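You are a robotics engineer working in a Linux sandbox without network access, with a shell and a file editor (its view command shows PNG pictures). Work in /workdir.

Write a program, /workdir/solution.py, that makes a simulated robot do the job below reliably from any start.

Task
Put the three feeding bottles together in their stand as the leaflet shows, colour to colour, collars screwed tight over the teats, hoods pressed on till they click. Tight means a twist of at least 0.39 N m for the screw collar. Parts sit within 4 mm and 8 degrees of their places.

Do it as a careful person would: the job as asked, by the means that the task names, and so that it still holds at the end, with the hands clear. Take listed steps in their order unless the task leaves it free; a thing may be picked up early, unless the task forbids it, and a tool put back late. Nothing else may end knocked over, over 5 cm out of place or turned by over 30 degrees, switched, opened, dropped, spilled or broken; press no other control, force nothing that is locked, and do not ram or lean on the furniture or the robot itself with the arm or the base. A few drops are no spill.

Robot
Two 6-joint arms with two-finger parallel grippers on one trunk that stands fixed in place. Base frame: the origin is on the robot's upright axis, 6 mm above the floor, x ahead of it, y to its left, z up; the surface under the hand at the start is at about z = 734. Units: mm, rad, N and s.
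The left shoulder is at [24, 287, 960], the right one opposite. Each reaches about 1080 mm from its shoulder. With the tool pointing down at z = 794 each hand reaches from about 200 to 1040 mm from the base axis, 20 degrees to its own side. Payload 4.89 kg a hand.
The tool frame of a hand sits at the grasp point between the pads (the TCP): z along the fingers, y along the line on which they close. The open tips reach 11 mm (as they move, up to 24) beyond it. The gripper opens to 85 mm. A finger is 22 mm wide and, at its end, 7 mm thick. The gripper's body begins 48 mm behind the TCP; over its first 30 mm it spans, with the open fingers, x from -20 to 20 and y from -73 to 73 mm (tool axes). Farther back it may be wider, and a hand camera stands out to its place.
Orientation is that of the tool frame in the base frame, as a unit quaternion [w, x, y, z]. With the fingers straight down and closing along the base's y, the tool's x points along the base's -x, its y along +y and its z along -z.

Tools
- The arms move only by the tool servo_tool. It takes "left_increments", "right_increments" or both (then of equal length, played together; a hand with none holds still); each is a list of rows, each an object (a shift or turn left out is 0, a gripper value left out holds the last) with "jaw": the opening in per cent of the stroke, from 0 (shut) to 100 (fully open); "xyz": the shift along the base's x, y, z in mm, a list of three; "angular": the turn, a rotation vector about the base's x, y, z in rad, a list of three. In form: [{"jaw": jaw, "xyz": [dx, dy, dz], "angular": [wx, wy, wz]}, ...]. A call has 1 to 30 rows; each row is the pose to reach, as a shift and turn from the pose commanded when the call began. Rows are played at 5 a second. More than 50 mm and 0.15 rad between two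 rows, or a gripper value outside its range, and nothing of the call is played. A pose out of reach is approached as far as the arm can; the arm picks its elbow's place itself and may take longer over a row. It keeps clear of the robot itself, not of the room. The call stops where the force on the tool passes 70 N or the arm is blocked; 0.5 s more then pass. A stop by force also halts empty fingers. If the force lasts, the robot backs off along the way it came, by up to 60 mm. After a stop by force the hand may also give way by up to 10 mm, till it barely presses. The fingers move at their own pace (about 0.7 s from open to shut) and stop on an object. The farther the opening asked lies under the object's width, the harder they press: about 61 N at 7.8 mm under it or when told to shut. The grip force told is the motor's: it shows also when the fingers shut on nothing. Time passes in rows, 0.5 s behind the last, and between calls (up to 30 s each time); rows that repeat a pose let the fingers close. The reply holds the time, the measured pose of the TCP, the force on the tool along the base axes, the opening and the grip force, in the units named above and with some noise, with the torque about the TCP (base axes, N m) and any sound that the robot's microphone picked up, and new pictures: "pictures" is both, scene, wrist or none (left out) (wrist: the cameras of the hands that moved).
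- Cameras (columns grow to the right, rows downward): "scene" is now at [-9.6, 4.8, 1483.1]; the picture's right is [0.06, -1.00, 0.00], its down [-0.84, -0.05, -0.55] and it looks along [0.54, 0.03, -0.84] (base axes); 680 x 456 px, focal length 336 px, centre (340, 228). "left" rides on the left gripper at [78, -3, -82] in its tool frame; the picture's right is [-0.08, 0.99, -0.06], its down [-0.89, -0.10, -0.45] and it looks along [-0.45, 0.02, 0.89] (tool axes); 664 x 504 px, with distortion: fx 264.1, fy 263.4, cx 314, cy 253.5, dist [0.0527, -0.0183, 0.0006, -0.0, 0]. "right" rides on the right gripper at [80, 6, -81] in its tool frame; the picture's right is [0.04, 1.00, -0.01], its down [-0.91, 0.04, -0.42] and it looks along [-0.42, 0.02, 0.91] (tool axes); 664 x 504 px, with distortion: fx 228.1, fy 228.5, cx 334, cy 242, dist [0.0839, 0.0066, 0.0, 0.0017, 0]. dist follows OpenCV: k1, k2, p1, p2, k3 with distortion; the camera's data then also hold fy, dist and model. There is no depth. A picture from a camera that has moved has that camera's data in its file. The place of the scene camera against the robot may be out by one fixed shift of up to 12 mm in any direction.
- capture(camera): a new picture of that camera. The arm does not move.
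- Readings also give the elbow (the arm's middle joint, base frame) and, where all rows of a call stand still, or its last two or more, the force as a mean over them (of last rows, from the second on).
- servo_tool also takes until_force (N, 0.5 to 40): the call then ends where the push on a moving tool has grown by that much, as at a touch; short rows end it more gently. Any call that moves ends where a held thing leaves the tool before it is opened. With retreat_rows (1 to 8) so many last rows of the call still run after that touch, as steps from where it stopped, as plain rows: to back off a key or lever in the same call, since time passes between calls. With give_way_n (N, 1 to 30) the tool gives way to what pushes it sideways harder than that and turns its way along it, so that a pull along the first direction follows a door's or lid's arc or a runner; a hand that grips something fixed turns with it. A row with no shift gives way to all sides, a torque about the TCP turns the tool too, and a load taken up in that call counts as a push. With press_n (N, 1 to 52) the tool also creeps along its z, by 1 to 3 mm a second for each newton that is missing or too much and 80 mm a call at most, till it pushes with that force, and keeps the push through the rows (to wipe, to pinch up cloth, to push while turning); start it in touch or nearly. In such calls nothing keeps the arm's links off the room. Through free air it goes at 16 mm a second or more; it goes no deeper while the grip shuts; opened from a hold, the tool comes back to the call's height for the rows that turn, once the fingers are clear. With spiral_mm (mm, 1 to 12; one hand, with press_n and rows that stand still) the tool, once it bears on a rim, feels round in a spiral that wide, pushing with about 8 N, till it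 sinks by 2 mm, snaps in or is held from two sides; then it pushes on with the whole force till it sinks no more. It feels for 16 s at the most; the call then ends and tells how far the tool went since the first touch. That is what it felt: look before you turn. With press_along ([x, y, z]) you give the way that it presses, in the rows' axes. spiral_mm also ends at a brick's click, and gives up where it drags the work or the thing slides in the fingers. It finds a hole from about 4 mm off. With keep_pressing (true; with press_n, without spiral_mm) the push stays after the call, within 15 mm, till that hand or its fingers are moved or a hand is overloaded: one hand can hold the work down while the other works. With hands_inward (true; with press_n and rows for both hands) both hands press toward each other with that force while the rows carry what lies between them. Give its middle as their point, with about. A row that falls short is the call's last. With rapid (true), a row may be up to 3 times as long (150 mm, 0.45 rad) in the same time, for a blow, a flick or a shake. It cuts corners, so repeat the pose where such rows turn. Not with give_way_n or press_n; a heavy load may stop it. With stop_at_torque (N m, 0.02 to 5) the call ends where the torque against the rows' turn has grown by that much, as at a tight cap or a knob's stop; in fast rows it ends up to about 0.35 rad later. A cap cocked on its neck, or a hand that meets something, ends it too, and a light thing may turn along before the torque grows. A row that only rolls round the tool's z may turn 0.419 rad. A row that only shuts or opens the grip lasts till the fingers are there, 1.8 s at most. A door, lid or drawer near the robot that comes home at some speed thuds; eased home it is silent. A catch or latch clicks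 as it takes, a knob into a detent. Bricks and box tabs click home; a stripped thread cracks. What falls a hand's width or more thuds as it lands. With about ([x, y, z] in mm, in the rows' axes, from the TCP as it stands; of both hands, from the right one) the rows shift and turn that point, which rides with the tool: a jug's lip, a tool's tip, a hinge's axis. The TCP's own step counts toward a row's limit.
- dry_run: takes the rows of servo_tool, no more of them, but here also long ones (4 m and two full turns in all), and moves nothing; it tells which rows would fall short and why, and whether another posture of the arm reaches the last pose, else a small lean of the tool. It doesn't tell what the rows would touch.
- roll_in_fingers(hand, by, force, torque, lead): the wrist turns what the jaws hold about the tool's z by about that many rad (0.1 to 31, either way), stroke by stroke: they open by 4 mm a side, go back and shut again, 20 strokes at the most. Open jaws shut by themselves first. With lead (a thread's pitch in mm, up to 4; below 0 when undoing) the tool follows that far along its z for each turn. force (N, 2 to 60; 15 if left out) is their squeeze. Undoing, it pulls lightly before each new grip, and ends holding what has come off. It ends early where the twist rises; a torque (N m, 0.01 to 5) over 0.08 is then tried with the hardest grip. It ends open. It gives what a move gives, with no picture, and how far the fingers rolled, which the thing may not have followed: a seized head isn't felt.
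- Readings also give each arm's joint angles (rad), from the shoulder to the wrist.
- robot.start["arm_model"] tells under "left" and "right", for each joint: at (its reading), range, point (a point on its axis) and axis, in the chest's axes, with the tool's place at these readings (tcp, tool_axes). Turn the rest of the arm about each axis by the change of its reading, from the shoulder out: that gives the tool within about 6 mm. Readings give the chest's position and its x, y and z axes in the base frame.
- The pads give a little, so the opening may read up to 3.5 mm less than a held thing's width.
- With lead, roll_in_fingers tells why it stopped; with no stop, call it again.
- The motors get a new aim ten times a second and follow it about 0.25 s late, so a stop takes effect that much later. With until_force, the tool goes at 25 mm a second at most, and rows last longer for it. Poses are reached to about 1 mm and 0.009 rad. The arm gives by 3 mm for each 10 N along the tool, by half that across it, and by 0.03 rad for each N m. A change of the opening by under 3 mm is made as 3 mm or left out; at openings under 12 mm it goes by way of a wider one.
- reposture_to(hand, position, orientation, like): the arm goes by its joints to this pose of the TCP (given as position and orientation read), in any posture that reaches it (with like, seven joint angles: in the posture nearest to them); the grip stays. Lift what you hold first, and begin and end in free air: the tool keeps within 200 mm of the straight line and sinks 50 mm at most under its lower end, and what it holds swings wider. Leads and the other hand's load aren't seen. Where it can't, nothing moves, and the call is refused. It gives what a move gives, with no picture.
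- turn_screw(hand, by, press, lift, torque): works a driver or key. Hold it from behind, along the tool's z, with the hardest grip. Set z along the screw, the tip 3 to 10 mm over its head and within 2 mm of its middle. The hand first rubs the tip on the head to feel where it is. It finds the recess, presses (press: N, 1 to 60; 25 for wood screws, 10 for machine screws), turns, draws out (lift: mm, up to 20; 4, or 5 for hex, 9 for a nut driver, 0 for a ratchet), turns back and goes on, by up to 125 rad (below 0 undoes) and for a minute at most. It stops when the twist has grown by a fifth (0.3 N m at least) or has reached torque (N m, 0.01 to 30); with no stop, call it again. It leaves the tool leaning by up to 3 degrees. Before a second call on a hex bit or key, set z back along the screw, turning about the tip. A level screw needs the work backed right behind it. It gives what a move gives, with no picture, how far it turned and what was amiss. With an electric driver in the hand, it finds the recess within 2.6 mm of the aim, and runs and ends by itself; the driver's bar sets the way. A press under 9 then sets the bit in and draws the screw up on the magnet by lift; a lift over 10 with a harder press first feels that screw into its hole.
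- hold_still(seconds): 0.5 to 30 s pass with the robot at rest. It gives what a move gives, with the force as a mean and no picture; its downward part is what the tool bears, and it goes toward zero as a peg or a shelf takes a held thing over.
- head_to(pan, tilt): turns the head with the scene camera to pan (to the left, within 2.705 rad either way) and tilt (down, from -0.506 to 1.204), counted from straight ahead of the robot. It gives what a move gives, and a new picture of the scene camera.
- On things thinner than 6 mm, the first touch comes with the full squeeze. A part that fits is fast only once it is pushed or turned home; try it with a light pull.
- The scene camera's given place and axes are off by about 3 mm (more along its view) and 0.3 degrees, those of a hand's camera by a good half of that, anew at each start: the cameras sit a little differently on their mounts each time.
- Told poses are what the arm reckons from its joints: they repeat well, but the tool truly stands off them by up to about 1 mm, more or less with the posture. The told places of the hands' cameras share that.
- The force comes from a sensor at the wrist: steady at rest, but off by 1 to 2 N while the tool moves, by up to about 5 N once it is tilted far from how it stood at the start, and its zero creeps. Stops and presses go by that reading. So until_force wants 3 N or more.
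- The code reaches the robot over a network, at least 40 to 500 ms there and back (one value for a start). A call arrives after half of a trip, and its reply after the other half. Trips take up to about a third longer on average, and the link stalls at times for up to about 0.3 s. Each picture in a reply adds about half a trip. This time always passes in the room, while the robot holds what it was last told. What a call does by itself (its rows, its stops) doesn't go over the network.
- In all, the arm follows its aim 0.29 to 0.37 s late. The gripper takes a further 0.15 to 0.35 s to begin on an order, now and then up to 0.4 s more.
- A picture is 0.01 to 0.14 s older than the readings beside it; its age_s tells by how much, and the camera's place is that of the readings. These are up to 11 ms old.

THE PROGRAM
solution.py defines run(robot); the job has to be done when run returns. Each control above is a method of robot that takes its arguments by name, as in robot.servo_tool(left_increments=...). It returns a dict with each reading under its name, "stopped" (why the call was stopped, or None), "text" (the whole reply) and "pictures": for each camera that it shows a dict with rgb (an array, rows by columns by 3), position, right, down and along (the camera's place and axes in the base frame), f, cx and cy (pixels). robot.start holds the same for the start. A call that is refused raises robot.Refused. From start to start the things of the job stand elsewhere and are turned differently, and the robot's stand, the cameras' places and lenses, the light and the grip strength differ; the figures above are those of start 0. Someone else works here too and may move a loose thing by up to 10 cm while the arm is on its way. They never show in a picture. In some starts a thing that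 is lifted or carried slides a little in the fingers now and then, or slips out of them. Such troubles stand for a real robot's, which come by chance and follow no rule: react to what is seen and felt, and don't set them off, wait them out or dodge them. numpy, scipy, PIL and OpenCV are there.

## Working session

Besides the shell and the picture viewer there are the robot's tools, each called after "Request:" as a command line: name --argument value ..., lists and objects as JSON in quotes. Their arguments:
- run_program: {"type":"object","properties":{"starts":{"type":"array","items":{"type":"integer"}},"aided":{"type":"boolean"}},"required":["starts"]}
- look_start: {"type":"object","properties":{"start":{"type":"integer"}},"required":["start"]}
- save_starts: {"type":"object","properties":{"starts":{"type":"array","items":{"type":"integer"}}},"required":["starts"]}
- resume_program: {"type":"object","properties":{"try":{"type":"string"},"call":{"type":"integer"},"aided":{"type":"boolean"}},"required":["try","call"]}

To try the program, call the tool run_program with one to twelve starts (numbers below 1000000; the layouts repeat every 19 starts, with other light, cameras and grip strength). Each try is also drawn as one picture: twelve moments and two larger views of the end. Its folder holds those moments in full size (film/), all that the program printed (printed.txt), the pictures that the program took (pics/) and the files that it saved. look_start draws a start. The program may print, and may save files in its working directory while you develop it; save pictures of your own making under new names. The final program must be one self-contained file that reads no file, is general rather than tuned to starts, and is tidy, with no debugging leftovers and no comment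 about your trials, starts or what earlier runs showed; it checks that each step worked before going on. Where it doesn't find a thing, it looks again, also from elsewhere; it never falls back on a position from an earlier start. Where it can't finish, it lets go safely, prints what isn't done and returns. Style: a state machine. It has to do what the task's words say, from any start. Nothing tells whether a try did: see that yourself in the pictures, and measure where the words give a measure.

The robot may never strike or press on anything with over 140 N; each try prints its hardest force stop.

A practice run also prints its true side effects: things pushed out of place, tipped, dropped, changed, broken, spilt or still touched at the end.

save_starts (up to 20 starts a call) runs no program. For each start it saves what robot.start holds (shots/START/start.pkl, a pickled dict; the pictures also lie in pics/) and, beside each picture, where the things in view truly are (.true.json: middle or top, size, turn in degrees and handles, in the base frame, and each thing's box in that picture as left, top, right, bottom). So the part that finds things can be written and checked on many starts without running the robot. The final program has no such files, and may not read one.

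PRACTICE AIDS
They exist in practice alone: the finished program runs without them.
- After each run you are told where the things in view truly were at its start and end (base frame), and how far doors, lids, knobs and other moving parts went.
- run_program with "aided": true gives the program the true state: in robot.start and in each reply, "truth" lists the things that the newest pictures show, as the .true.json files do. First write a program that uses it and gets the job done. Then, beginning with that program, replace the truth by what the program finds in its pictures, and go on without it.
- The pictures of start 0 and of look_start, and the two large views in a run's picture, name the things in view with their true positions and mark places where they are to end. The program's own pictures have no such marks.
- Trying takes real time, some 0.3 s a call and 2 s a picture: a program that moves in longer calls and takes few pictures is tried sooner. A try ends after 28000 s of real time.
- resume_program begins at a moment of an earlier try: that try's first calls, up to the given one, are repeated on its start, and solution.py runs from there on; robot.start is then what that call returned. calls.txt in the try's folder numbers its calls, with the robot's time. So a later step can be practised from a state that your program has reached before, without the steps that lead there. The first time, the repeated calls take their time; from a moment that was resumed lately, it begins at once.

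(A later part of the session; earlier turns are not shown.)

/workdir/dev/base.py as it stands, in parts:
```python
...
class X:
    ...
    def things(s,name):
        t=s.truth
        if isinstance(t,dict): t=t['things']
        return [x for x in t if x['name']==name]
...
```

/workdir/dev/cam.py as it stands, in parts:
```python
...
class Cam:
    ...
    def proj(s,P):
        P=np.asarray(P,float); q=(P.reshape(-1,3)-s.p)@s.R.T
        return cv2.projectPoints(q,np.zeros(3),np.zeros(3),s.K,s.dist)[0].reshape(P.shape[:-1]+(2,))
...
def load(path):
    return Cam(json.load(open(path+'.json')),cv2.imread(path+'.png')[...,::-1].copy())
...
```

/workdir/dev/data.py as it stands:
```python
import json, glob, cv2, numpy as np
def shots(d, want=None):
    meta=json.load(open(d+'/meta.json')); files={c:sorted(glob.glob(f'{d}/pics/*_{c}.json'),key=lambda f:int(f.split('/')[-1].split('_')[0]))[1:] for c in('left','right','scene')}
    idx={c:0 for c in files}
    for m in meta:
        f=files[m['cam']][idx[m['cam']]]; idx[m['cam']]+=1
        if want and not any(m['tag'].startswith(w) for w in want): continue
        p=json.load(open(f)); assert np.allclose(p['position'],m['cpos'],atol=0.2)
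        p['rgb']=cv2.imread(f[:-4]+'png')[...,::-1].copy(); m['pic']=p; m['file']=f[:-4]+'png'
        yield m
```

View /workdir/pics/a.png

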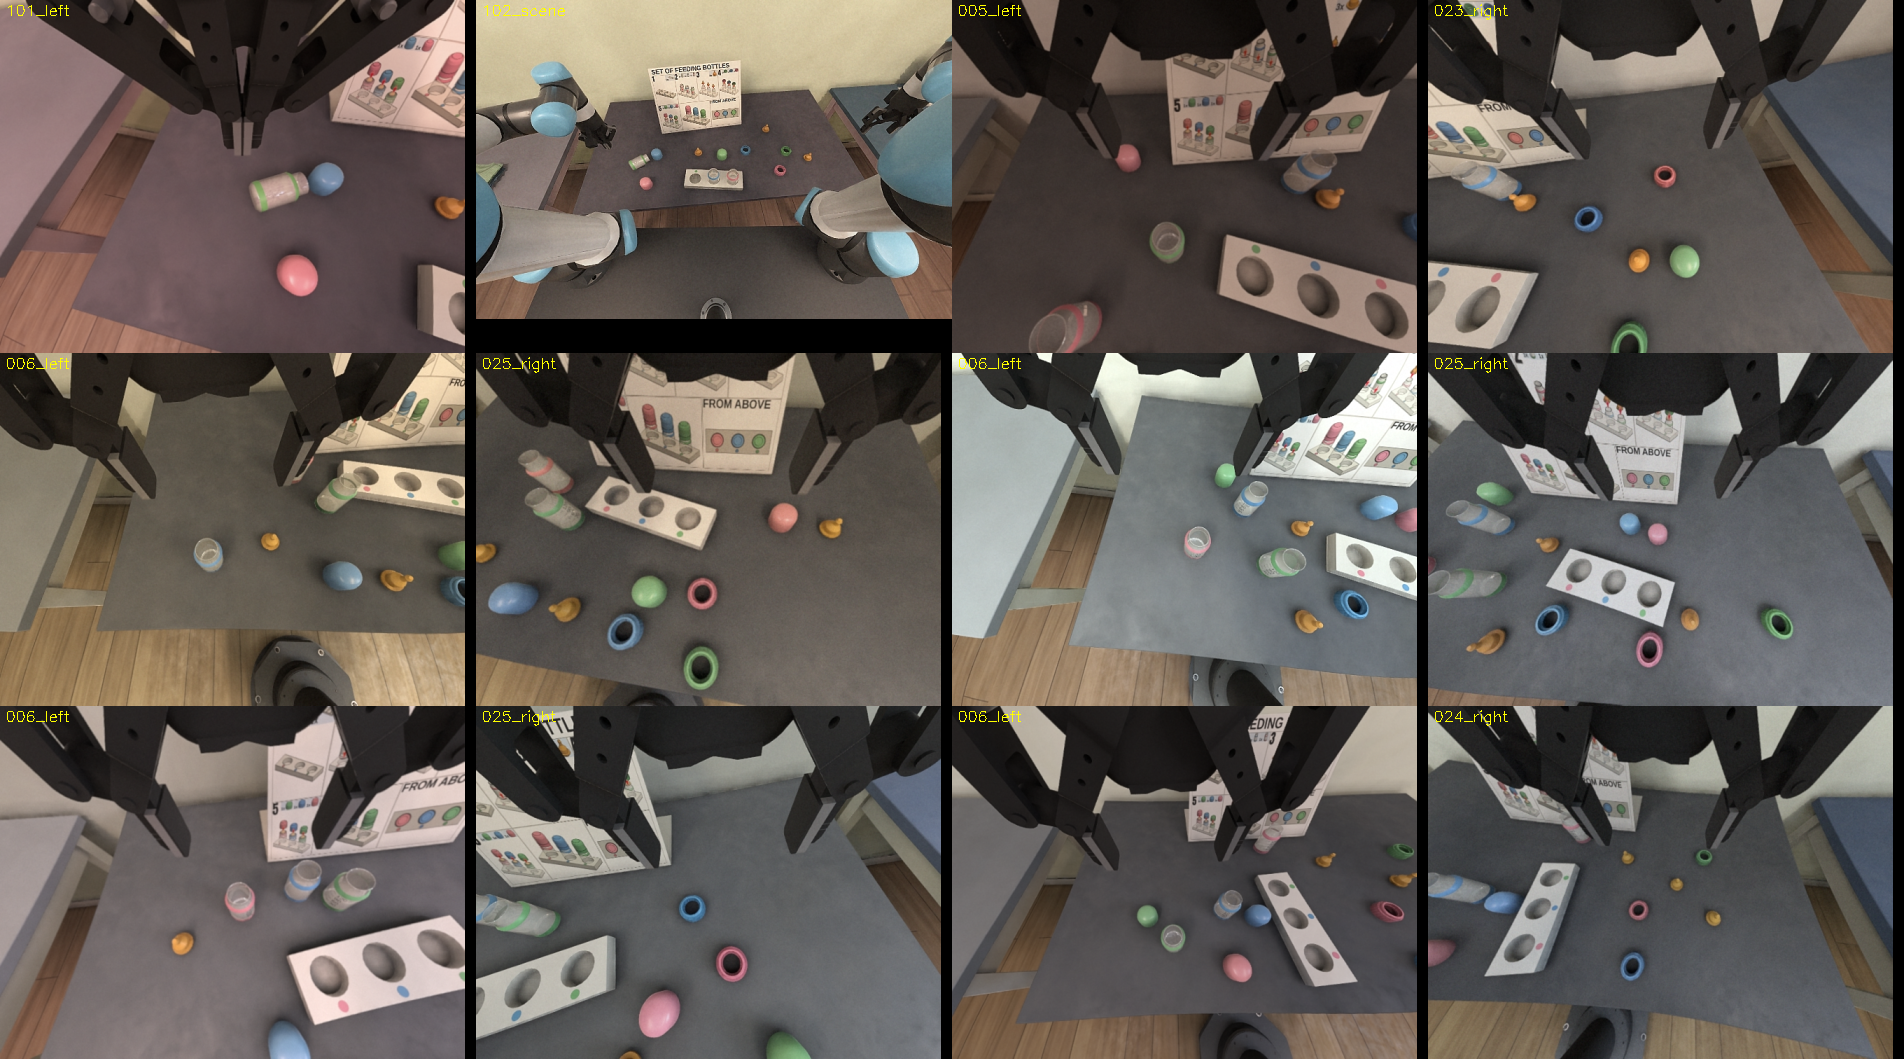

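```bash
cd /workdir; cat > dev/t2.py <<'E'
import sys,pickle; sys.path.insert(0,'dev')
from cam import *
from data import shots
def stats(pic,things):
    c=Cam(pic); im=cv2.GaussianBlur(c.rgb.astype(np.float32),(0,0),0.7)
    Z=things[0]['foot_top_z'][0]
    X,Y=np.meshgrid(np.arange(350,800,10.),np.arange(-450,450,10.)); P=np.stack([X,Y,X*0+Z],-1).reshape(-1,3)
    q=(P-c.p)@c.R.T; P=P[(q[:,2]>0)&(np.hypot(q[:,0],q[:,1])<1.8*q[:,2])]
    uv=c.proj(P).round().astype(int); H,W=im.shape[:2]; uv=uv[(uv[:,0]>=0)&(uv[:,0]<W)&(uv[:,1]>=0)&(uv[:,1]<H)]
    px=im[uv[:,1],uv[:,0]]; g=np.median(px/px.mean(1,keepdims=True),0); lev=np.median(px.mean(1))
    im=im/g; a=im[...,0]-(im[...,1]+im[...,2])/2; b=(im[...,1]-im[...,2])*0.866; m=im.mean(2)
    out=[]
    for t in things:
        n=t['name'].split()[-1]
        if n not in('bottle','teat','collar','hood'): continue
        r,z={'bottle':(26.5,69),'teat':(12,15),'collar':(24,17),'hood':(15,38)}[n]
        s=t['size'][2]/{'bottle':95,'teat':46.5,'collar':23,'hood':46}[n]
        d=c.p[:2]-t['centre'][:2]; th=np.arctan2(d[1],d[0])+np.linspace(-1,1,15)
        P=np.c_[t['centre'][0]+r*s*np.cos(th),t['centre'][1]+r*s*np.sin(th),th*0+Z+z*s]
        uv=c.proj(P).round().astype(int)
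        if uv.min()<5 or uv[:,0].max()>W-6 or uv[:,1].max()>(H-6 if 'dist' not in pic else 280): continue
        k=3
        mask=np.zeros((H,W),np.uint8); mask[uv[:,1],uv[:,0]]=1; mask=cv2.dilate(mask,np.ones((2*k+1,)*2))>0
        ch=np.hypot(a,b)[mask]; top=ch>=np.percentile(ch,70)
        A,B,M=a[mask][top].mean(),b[mask][top].mean(),m[mask][top].mean()
        out.append((n,np.degrees(np.arctan2(B,A)),np.hypot(A,B),np.hypot(A,B)/(M+15),lev))
    pa=px/g; noise=np.median(np.hypot(pa[:,0]-(pa[:,1]+pa[:,2])/2,(pa[:,1]-pa[:,2])*.866))
    return out,noise,lev
res={'scene':[],'wrist':[]}; nz=[]
for s in list(range(19))+[19,38,1007,21,40]:
    d=pickle.load(open(f'shots/{s}/start.pkl','rb')); th=json.load(open(f'shots/{s}/pics/000_scene.true.json'))['things']
    for c in d['pictures']:
        o,n,l=stats(d['pictures'][c],th); res['scene' if c=='scene' else 'wrist']+=o; nz.append((n,l))
print(np.percentile(nz,[0,50,100],axis=0).round(1))
for k,v in res.items():
    for n in('bottle','teat','collar','hood'):
        for cn,h0 in(('orange',35),('pink',-10),('green',115),('blue',-150)):
            if (n=='teat')!=(cn=='orange'): continue
            w=np.array([x[1:] for x in v if x[0]==n and abs(x[1]-h0)<45])
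            print(k,n,cn,len(w),'hue',np.percentile(w[:,0],[0,5,50,95,100]).round(),'chroma',np.percentile(w[:,1],[0,5,50,100]).round(),'sat',np.percentile(w[:,2],[0,5,50,100]).round(2))
E
python3 dev/t2.py
```

```text
[[  1.2  58.2]
 [  1.9  88.2]
 [  5.2 129.5]]
scene bottle pink 24 hue [-12. -11.  -6.   2.   4.] chroma [27. 28. 42. 60.] sat [0.17 0.19 0.24 0.33]
scene bottle green 24 hue [102. 104. 114. 125. 126.] chroma [18. 24. 29. 42.] sat [0.14 0.16 0.18 0.27]
scene bottle blue 24 hue [-165. -157. -151. -147. -146.] chroma [28. 29. 38. 53.] sat [0.19 0.19 0.23 0.31]
scene teat orange 72 hue [28. 29. 33. 37. 39.] chroma [ 55.  67.  92. 125.] sat [0.47 0.51 0.62 0.81]
scene collar pink 24 hue [-17. -15.  -8.  -1.   1.] chroma [44. 45. 55. 68.] sat [0.33 0.34 0.4  0.47]
scene collar green 24 hue [110. 111. 119. 128. 130.] chroma [28. 32. 41. 52.] sat [0.27 0.28 0.33 0.39]
scene collar blue 24 hue [-161. -156. -152. -147. -145.] chroma [43. 45. 56. 69.] sat [0.35 0.37 0.43 0.49]
scene hood pink 24 hue [-12. -10.  -6.  -2.  -0.] chroma [45. 49. 60. 75.] sat [0.27 0.27 0.33 0.37]
scene hood green 24 hue [105. 112. 119. 130. 133.] chroma [33. 33. 44. 59.] sat [0.22 0.23 0.26 0.34]
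scene hood blue 24 hue [-160. -158. -153. -146. -143.] chroma [53. 54. 64. 81.] sat [0.28 0.3  0.34 0.41]
wrist bottle pink 16 hue [-15. -15.  -8.   4.   5.] chroma [42. 44. 52. 83.] sat [0.27 0.28 0.35 0.45]
wrist bottle green 28 hue [107. 112. 119. 133. 138.] chroma [ 8. 16. 41. 55.] sat [0.06 0.15 0.29 0.38]
wrist bottle blue 25 hue [-162. -156. -152. -148. -147.] chroma [27. 42. 54. 82.] sat [0.24 0.31 0.38 0.46]
wrist teat orange 79 hue [-1. 28. 34. 40. 44.] chroma [  4.  64.  87. 126.] sat [0.02 0.53 0.62 0.79]
wrist collar pink 18 hue [-16. -13.  -9.   4.   6.] chroma [47. 47. 63. 79.] sat [0.34 0.35 0.43 0.48]
wrist collar green 17 hue [109. 110. 119. 124. 125.] chroma [27. 30. 43. 54.] sat [0.24 0.26 0.32 0.39]
wrist collar blue 30 hue [-161. -156. -152. -147. -146.] chroma [43. 44. 58. 82.] sat [0.35 0.36 0.43 0.55]
wrist hood pink 25 hue [-15. -13.  -7.   3.  31.] chroma [13. 41. 60. 82.] sat [0.07 0.28 0.33 0.43]
wrist hood green 29 hue [110. 111. 116. 126. 128.] chroma [30. 32. 42. 57.] sat [0.22 0.23 0.28 0.37]
wrist hood blue 21 hue [-161. -157. -152. -147. -145.] chroma [ 2. 47. 60. 75.] sat [0.03 0.3  0.33 0.42]
```

```bash
cd /workdir; mkdir -p src; cat > src/00_head.py <<'E'
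"""Assemble three feeding bottles in their stand with two arms.

The job runs as a state machine (class Job). In the leaflet's order it sets the bottles
into their wells, lays the teats on, screws the collars down, tightens each one while the
other hand holds the bottle, and presses the hoods on. Units: mm, rad, N and N m.
"""
from dataclasses import dataclass, field, replace
from enum import Enum, auto
from itertools import product

import cv2
import numpy as np
from scipy.spatial.transform import Rotation

UP = np.array([0.0, 0.0, 1.0])
TABLE_GUESS = 740.0

# Hues in degrees, once the grey of the room is balanced out.
HUES = {"pink": -8.0, "blue": -152.0, "green": 118.0, "amber": 34.0}
COLOURS = ("pink", "blue", "green")

# The stand at scale 1, in its own frame. The scale of the set is measured.
STAND_HALF = np.array([140.0, 46.0])
STAND_HEIGHT = 28.0
WELL_X = {"pink": -90.0, "blue": 0.0, "green": 90.0}
WELL_Y, WELL_RADIUS = 5.0, 28.3
DOT_Y, DOT_RADIUS = -35.5, 7.0


def unit(v):
    return v / np.maximum(np.linalg.norm(v, axis=-1, keepdims=True), 1e-9)


def heading(angle):
    """The level unit vector, or vectors, at this angle from the x axis."""
    return np.stack([np.cos(angle), np.sin(angle), np.zeros_like(angle)], axis=-1)


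def wrap(angle):
    return (angle + np.pi) % (2 * np.pi) - np.pi


def at_height(point, z):
    return np.array([point[0], point[1], z])


def level_distance(a, b):
    return float(np.hypot(a[0] - b[0], a[1] - b[1]))
E
cat > src/20_view.py <<'E'


# ---------------------------------------------------------------- pictures

class View:
    """A picture with its camera's model."""

    def __init__(self, picture, mount_error=np.zeros(6)):
        self.told_position = np.array(picture["position"], float)
        self.told_axes = np.array([picture[k] for k in ("right", "down", "along")], float)
        self.position, self.axes = self.mounted(mount_error)
        self.focal = np.array([picture["f"], picture.get("fy", picture["f"])], float)
        self.centre = np.array([picture["cx"], picture["cy"]], float)
        self.distortion = np.array(picture.get("dist", np.zeros(5)), float)
        rgb = cv2.GaussianBlur(np.asarray(picture["rgb"], np.float32), (0, 0), 0.7)
        red, green, blue = cv2.split(rgb / self.grey_of(rgb))
        self.size = np.array(red.shape[::-1])
        self.light = (red + green + blue) / 3
        self.chroma = (red - (green + blue) / 2, (green - blue) * np.float32(0.866))
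        self.channels = {"light": self.light, "dark": -self.light}

    @staticmethod
    def grey_of(rgb):
        """The colour cast, taken from the commonest of the dull colours."""
        pixels = rgb[::4, ::4].reshape(-1, 3)
        level = pixels.mean(axis=1)
        usable = (level > 35) & (pixels.max(axis=1) < 245)
        if not usable.any():
            return np.ones(3, np.float32)
        casts = pixels[usable] / level[usable, None]
        grey = np.median(casts, axis=0)
        for _ in range(4):
            spread = np.abs(casts - grey).sum(axis=1)
            grey = np.median(casts[spread <= np.quantile(spread, 0.6)], axis=0)
        return grey

    def mounted(self, error):
        """The camera's place and axes, given a shift and a turn in its own axes."""
        return (self.told_position + error[:3] @ self.told_axes,
                Rotation.from_rotvec(error[3:]).as_matrix().T @ self.told_axes)

    def project(self, points, mount_error=None):
        position, axes = (self.position, self.axes) if mount_error is None else self.mounted(mount_error)
        local = (points - position) @ axes.T
        depth = np.maximum(local[..., 2], 0.45 * np.hypot(local[..., 0], local[..., 1]) + 1e-6)
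        x, y = local[..., 0] / depth, local[..., 1] / depth
        k1, k2, p1, p2, k3 = self.distortion
        r2 = x * x + y * y
        gain = np.where(depth > local[..., 2], 2.0, 1 + r2 * (k1 + r2 * (k2 + r2 * k3)))
        bent = np.stack([x * gain + 2 * p1 * x * y + p2 * (r2 + 2 * x * x),
                         y * gain + 2 * p2 * x * y + p1 * (r2 + 2 * y * y)], axis=-1)
        return bent * self.focal + self.centre

    def on_level(self, pixel, z):
        """The point at height z that shows at this pixel."""
        plain = ((np.asarray(pixel, float) - self.centre) / self.focal).reshape(1, 1, 2)
        ray = np.append(cv2.undistortPoints(plain, np.eye(3), self.distortion), 1.0) @ self.axes
        return self.position + ray * (z - self.position[2]) / min(ray[2], -1e-3)

    def shows(self, pixels, margin=2.0):
        return ((pixels >= margin) & (pixels <= self.size - 1 - margin)).all(axis=-1)

    def pixels_per_mm(self, point):
        return self.focal[0] / max((point - self.position) @ self.axes[2], 20.0)

    def channel(self, name):
        """Brightness, darkness, or the strength of one of the hues."""
        if name not in self.channels:
            c, s = np.float32(heading(np.radians(HUES[name]))[:2])
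            a, b = self.chroma
            self.channels[name] = np.maximum(a * c + b * s - np.abs(b * c - a * s), -4)
        return self.channels[name]

    def saturation(self, colour):
        return self.channel(colour) / (self.light + 15)

    def sample(self, image, pixels, outside=0.0):
        pixels = np.asarray(pixels, np.float32)
        grid = pixels.reshape(len(pixels), -1, 2)
        values = cv2.remap(image, grid, None, cv2.INTER_LINEAR, borderValue=float(outside))
        return values.reshape(pixels.shape[:-1])

    def find_edges(self, channel, pixels, normals, reach):
        """Along each normal, how far off the channel falls most steeply, and how steeply."""
        steps = np.arange(-np.ceil(reach) - 1.5, np.ceil(reach) + 1.6, 0.5)
        lines = pixels[:, None] + steps[:, None] * normals[:, None]
        aside = normals[:, None, ::-1] * [1, -1]
        profile = sum(self.sample(self.channel(channel), lines + k * aside) for k in (-1, 0, 1)) / 3
        fall, steps = (profile[:, :-4] - profile[:, 4:]) / 2, steps[2:-2]
        before, middle, after = fall[:, :-2], fall[:, 1:-1], fall[:, 2:]
        peaks = np.where((middle >= before) & (middle > after), middle, 0.0)
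        best = np.argmax(peaks * (1 - 0.5 * (steps[1:-1] / steps[-1]) ** 2), axis=1)
        before, middle, after = (v[np.arange(len(best)), best] for v in (before, peaks, after))
        shift = np.clip(0.25 * (after - before) / np.maximum(2 * middle - before - after, 1e-3), -0.25, 0.25)
        whole = self.shows(lines[:, 0]) & self.shows(lines[:, -1])
        return steps[best + 1] + shift, np.where(whole, middle, 0.0)


@dataclass
class Outline:
    """Edge points of a model, in its own frame, across which a channel falls off outwards."""
    channel: str
    points: np.ndarray
    tangents: np.ndarray
    outwards: np.ndarray
    steepness: float


def fit_outlines(model, views, start, spread, reaches):
    """Move a model's parameters until its outlines lie on the edges in the pictures.

    spread tells how far each parameter may stray from start (0 holds it), and reaches how
    many pixels away edges are sought in each round. Returns the parameters and the share
    of the outlines in view that ended on an edge.
    """
    values, spread = np.array(start, float), np.asarray(spread, float)
    free = np.flatnonzero(spread)
    share = 0.0
    for reach in reaches:
        slopes, offsets, weights, in_view = [], [], [], 0
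        for view in views:
            for line in model.outlines(values, view):
                if len(line.points) == 0:
                    continue
                pixels = model.project(values, view, line.points)
                along = model.project(values, view, line.points + 0.1 * line.tangents) - pixels
                out = model.project(values, view, line.points + 0.1 * line.outwards) - pixels
                normals = unit(along[:, ::-1] * [1, -1])
                normals *= np.sign((normals * out).sum(axis=1, keepdims=True))
                offset, steepness = view.find_edges(line.channel, pixels, normals, reach)
                nudged = [model.project(values + 1e-3 * spread * (np.arange(len(values)) == k), view, line.points)
                          for k in free]
                slopes.append(np.stack([((moved - pixels) * normals).sum(axis=1) / 1e-3 for moved in nudged], axis=1))
                offsets.append(offset)
                weights.append(np.clip(steepness / line.steepness - 0.5, 0.0, 1.0))
                in_view += view.shows(pixels, reach + 4).sum()
        if in_view < 8:
            return values, 0.0
        slopes, offsets, weights = np.vstack(slopes), np.concatenate(offsets), np.concatenate(weights)
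        strayed = (values - start)[free] / spread[free]
        step = np.zeros(len(free))
        for width in np.geomspace(reach, max(reach / 4, 0.5), 5):
            robust = weights / (1 + ((offsets - slopes @ step) / width) ** 2) ** 2
            step = np.linalg.solve((slopes.T * robust) @ slopes + np.eye(len(free)),
                                   (slopes.T * robust) @ offsets - strayed)
        values[free] += step * spread[free]
        share = ((weights > 0.1) & (np.abs(offsets - slopes @ step) < 1.0)).sum() / in_view
    return values, min(float(share), 1.0)
E
cat > src/25_stand.py <<'E'


# ---------------------------------------------------------------- the stand

@dataclass
class Stand:
    """The stand's pose: the middle of its foot, which lies on the table, its turn and its scale."""
    foot: np.ndarray
    yaw: float
    scale: float

    @classmethod
    def of(cls, values):
        return cls(np.array(values[:3]), values[3], values[4])

    def values(self):
        return np.array([*self.foot, self.yaw, self.scale])

    def axes(self):
        return np.array([heading(self.yaw), heading(self.yaw + np.pi / 2), UP])

    def to_base(self, local):
        return self.foot + self.scale * np.asarray(local) @ self.axes()

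    def to_local(self, points):
        return (points - self.foot) @ self.axes().T / self.scale

    def well(self, colour, height=0.0):
        return self.to_base([WELL_X[colour], WELL_Y, height])

    def distance(self, points):
        """How far the points are from the stand's block."""
        local = self.to_local(points)
        beyond = np.concatenate([np.abs(local[..., :2]) - STAND_HALF, local[..., 2:] - STAND_HEIGHT], axis=-1)
        return self.scale * (np.linalg.norm(np.maximum(beyond, 0), axis=-1) + np.minimum(beyond.max(axis=-1), 0))


class StandModel:
    """The outlines on the stand's top. Parameters: those of Stand, then perhaps a camera's mount error."""

    def __init__(self):
        self.rings = []
        for colour, x in WELL_X.items():
            for channel, y, radius, count, steepness in ((colour, DOT_Y, DOT_RADIUS, 16, 4.0),
                                                         ("dark", WELL_Y, WELL_RADIUS, 37, 6.0)):
                out = heading(np.arange(count) * 2 * np.pi / count)
                self.rings.append(Outline(channel, [x, y, STAND_HEIGHT] + radius * out,
                                          np.cross(UP, out), out, steepness))

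    def outlines(self, values, view):
        eye = Stand.of(values).to_local(view.position)
        lines = list(self.rings)
        for k, sign in product((0, 1), (1, -1)):
            out, along = sign * np.eye(3)[k], np.eye(3)[1 - k]
            height = STAND_HEIGHT if eye @ out < STAND_HALF[k] else 0.0
            steps = np.arange(4 - STAND_HALF[1 - k], STAND_HALF[1 - k] - 3, 6.0)[:, None]
            points = STAND_HALF[k] * out + steps * along + height * UP
            lines.append(Outline("light", points, along, out, 8.0))
        return lines

    @staticmethod
    def project(values, view, points):
        return view.project(Stand.of(values).to_base(points), values[5:] if len(values) > 5 else None)


def level_grid(middle, half, cell):
    """Points in a level rectangle: rows run along y, columns along x."""
    x, y = np.meshgrid(np.arange(-half[0], half[0] + 1, cell), np.arange(-half[1], half[1] + 1, cell))
    return middle + np.stack([x, y, np.zeros_like(x)], axis=-1)


def stand_guesses(view, middle, half, scales=(0.92, 1.0, 1.08)):
    """Rough poses of the stand within a rectangle on the table, the likeliest first."""
    cell, border = 4.0, 176.0
    grid = level_grid(middle + STAND_HEIGHT * UP, np.add(half, border), cell)
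    table = np.median(view.sample(view.light, view.project(level_grid(middle, half, 20.0)), np.nan)[..., None][
        view.shows(view.project(level_grid(middle, half, 20.0)))])
    plan = np.log(np.clip(view.sample(view.light, view.project(grid), table) / table, 0.9, 3.0))
    plan += np.float32(0.02) * (np.indices(plan.shape).sum(axis=0) % 2)
    patch = level_grid(np.zeros(3), (border, border), cell)
    guesses = []
    for scale, yaw in product(scales, np.arange(0, np.pi, np.pi / 36)):
        local = Stand(np.zeros(3), yaw, scale).to_local(patch)
        outside = (np.abs(local[..., :2]) - STAND_HALF).max(axis=-1)
        in_well = np.min([np.hypot(local[..., 0] - x, local[..., 1]) for x in WELL_X.values()], axis=0) < WELL_RADIUS
        window = np.float32(outside < 22)
        pattern = np.float32((outside < 0) - 0.6 * in_well)
        pattern = window * (pattern - pattern.sum() / window.sum())
        match, total, squares = (cv2.matchTemplate(np.float32(a), b, cv2.TM_CCORR)
                                 for a, b in ((plan, pattern), (plan, window), (plan ** 2, window)))
        variance = squares - total ** 2 / window.sum() + 0.01 * window.sum()
        match /= np.sqrt(variance * (pattern ** 2).sum())
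        row, column = np.unravel_index(match.argmax(), match.shape)
        foot = at_height(grid[row + len(patch) // 2, column + len(patch) // 2], middle[2])
        guesses.append((float(match.max()), Stand(foot, yaw, scale)))
    distinct = []
    for match, stand in sorted(guesses, key=lambda guess: -guess[0]):
        if match > 0.4 and all(level_distance(stand.foot, other.foot) > 120 for other in distinct):
            distinct.append(stand)
            stand.match = match
    return distinct


def match_stand(view, guess, spread):
    """The stand's pose in a close view, tried both ways round, and the share of it that fits."""
    fits = [fit_outlines(StandModel(), [view], replace(guess, yaw=guess.yaw + turn).values(), spread,
                         (12, 8, 5, 3, 2)) for turn in (0.0, np.pi)]
    values, share = max(fits, key=lambda fit: fit[1])
    return Stand.of(values), share
E
cat > dev/build.sh <<'E'
#!/bin/bash
cd /workdir; cat src/*.py > dev/sol.py
E
chmod +x dev/build.sh; dev/build.sh; cat > dev/t3.py <<'E'
import sys,pickle,json,time; sys.path.insert(0,'dev')
from sol import *
from data import shots
np.set_printoptions(precision=2,suppress=True,linewidth=200)
if len(sys.argv)>1:
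  for s in list(range(19))+[19,38,1007,21,40]:
    d=pickle.load(open(f'shots/{s}/start.pkl','rb')); th=json.load(open(f'shots/{s}/pics/000_scene.true.json'))['things'][0]
    t=time.time(); g=stand_guesses(View(d['pictures']['scene']),np.array([600,0,740.]),(350,500))
    print(s,g[0].foot[:2]-th['centre'][:2],round((np.degrees(g[0].yaw)-th['yaw']+90)%180-90),[round(x.match,2) for x in g],round(time.time()-t,2))
cal={}
for s in (1,4,6,7,11,15):
  for h in('left','right'):
    ms=[m for m in shots(f'keep/c{s}',['calib']) if m['cam']==h]; th=ms[0]['truth'][0]
    vs=[View(m['pic']) for m in ms]; t=time.time()
    g=stand_guesses(vs[0],np.array([*th['centre'][:2],740.])+[20,10,0],(120,120))
    st,sh=match_stand(vs[0],g[0],[20,20,0,0.2,0.1])
    # second view: scan heights
    best=None
    for dz in np.arange(-20,21,5.):
        v=vs[0]; top=st.to_base([0,0,28]); k=1+dz/(top[2]-v.position[2]); top=v.position+k*(top-v.position)
        s2=Stand(top-28*st.scale*k*UP,st.yaw,st.scale*k)
        f=fit_outlines(StandModel(),vs[:2],s2.values(),[5,5,5,.05,.03],(6,3))
        if best is None or f[1]>best[1]: best=f
    val,sh2=fit_outlines(StandModel(),vs,[*best[0],0,0,0,0,0,0],[10,10,10,.1,.05,2,2,3,.004,.004,.004],(8,5,3,2,2))
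    cal[s,h]=val
    print(s,h,round(g[0].match,2),round(sh,2),round(sh2,2),val[:3]-[*th['centre'][:2],th['foot_top_z'][0]],round(np.degrees(wrap(val[3]-np.radians(th['yaw']))),1),round(val[4]*280-th['size'][0],1),val[5:8],np.degrees(val[8:]),round(time.time()-t,1))
pickle.dump(cal,open('keep/cal.pkl','wb'))
E
python3 dev/t3.py 1
```

```text
0 [-8. -4.] -2 [0.84, 0.53, 0.45] 0.47
1 [-4.  0.] -2 [0.83, 0.49, 0.47, 0.47, 0.46] 0.47
2 [-12.  12.] 0 [0.72] 0.48
3 [ 4. -6.] -2 [0.83, 0.54, 0.51, 0.41] 0.5
4 [ 5. -1.] -1 [0.78, 0.48, 0.44, 0.4] 0.49
5 [-10.   0.] -2 [0.78, 0.42] 0.52
6 [-13.  10.] 0 [0.79, 0.51, 0.45, 0.41] 0.49
7 [12.  3.] 1 [0.8, 0.48, 0.48, 0.46] 0.52
8 [2. 2.] -1 [0.73, 0.47, 0.41, 0.4] 0.54
9 [14. -3.] -3 [0.7, 0.48, 0.41] 0.52
10 [-5.  6.] 1 [0.78, 0.47, 0.45] 0.52
11 [ 4. -6.] -1 [0.89, 0.44, 0.42] 0.55
12 [-7.  4.] -2 [0.79, 0.48] 0.52
13 [-5. -5.] 0 [0.76, 0.46, 0.43] 0.54
14 [-4.  0.] 1 [0.82, 0.43, 0.43] 0.53
15 [-9. -1.] -1 [0.85, 0.53, 0.5, 0.45, 0.43, 0.41] 0.52
16 [-7.  3.] 3 [0.82, 0.51, 0.51, 0.49] 0.5
17 [ 2. -5.] 1 [0.78, 0.45, 0.44, 0.42] 0.53
18 [-2.  1.] 2 [0.79, 0.47] 0.55
19 [-4. -4.] -2 [0.83, 0.48] 0.49
38 [ 0. -4.] -2 [0.84, 0.47, 0.47] 0.53
1007 [-8.  8.] -2 [0.83, 0.48, 0.47] 0.52
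21 [-12.  -4.] 0 [0.75] 0.54
40 [-4. 17.] 0 [0.74] 0.53
1 left 0.82 0.97 0.93 [-1.05 -0.4  -0.88] -0.6 -0.8 [-1.36 -0.06  1.89] [-0.23  0.14  0.02] 1.1
1 right 0.82 0.99 0.97 [-0.44 -0.29  0.01] -0.5 0.4 [ 1.04 -1.78  0.41] [-0.06 -0.02  0.  ] 1.0
4 left 0.81 0.97 0.95 [-0.14 -0.04 -0.07] 0.3 -0.6 [-1.21  0.34 -2.44] [-0.08 -0.03 -0.04] 1.0
4 right 0.84 0.97 0.93 [ 0.02 -0.39  0.51] 0.2 0.4 [0.84 0.53 0.76] [0.06 0.07 0.02] 1.1
6 left 0.88 0.99 0.96 [ 0.52  1.11 -0.63] 0.2 -1.1 [-0.38 -1.78 -3.58] [-0.05  0.1  -0.12] 1.1
6 right 0.86 0.99 0.96 [-0.18  1.4   0.22] 0.4 0.2 [ 0.44 -1.01 -0.42] [-0.19  0.11 -0.28] 1.1
7 left 0.88 0.95 0.95 [ 0.48 -0.07  0.82] -0.3 0.3 [-1.02  1.46  2.46] [-0.03 -0.04  0.28] 1.0
7 right 0.87 0.96 0.92 [ 0.16  0.02 -0.68] -0.0 0.3 [-0.27  0.1  -0.18] [-0.08  0.22  0.  ] 1.1
11 left 0.92 0.99 0.99 [-0.54  0.27  0.24] -0.4 -1.2 [ 2.42 -0.77 -1.03] [ 0.19  0.   -0.13] 1.2
11 right 0.87 0.98 0.98 [ 0.34 -0.57  0.23] -0.4 -1.0 [ 0.38 -2.23  0.09] [-0.1   0.02  0.09] 1.1
15 left 0.83 0.96 0.94 [ 0.14 -0.91  0.75] 0.2 -0.0 [ 0.81  1.31 -1.2 ] [-0.03  0.18  0.03] 1.1
15 right 0.83 0.94 0.95 [ 0.24 -0.46  0.92] 0.5 -0.1 [1.56 0.95 1.2 ] [-0.27 -0.04 -0.12] 1.1
```

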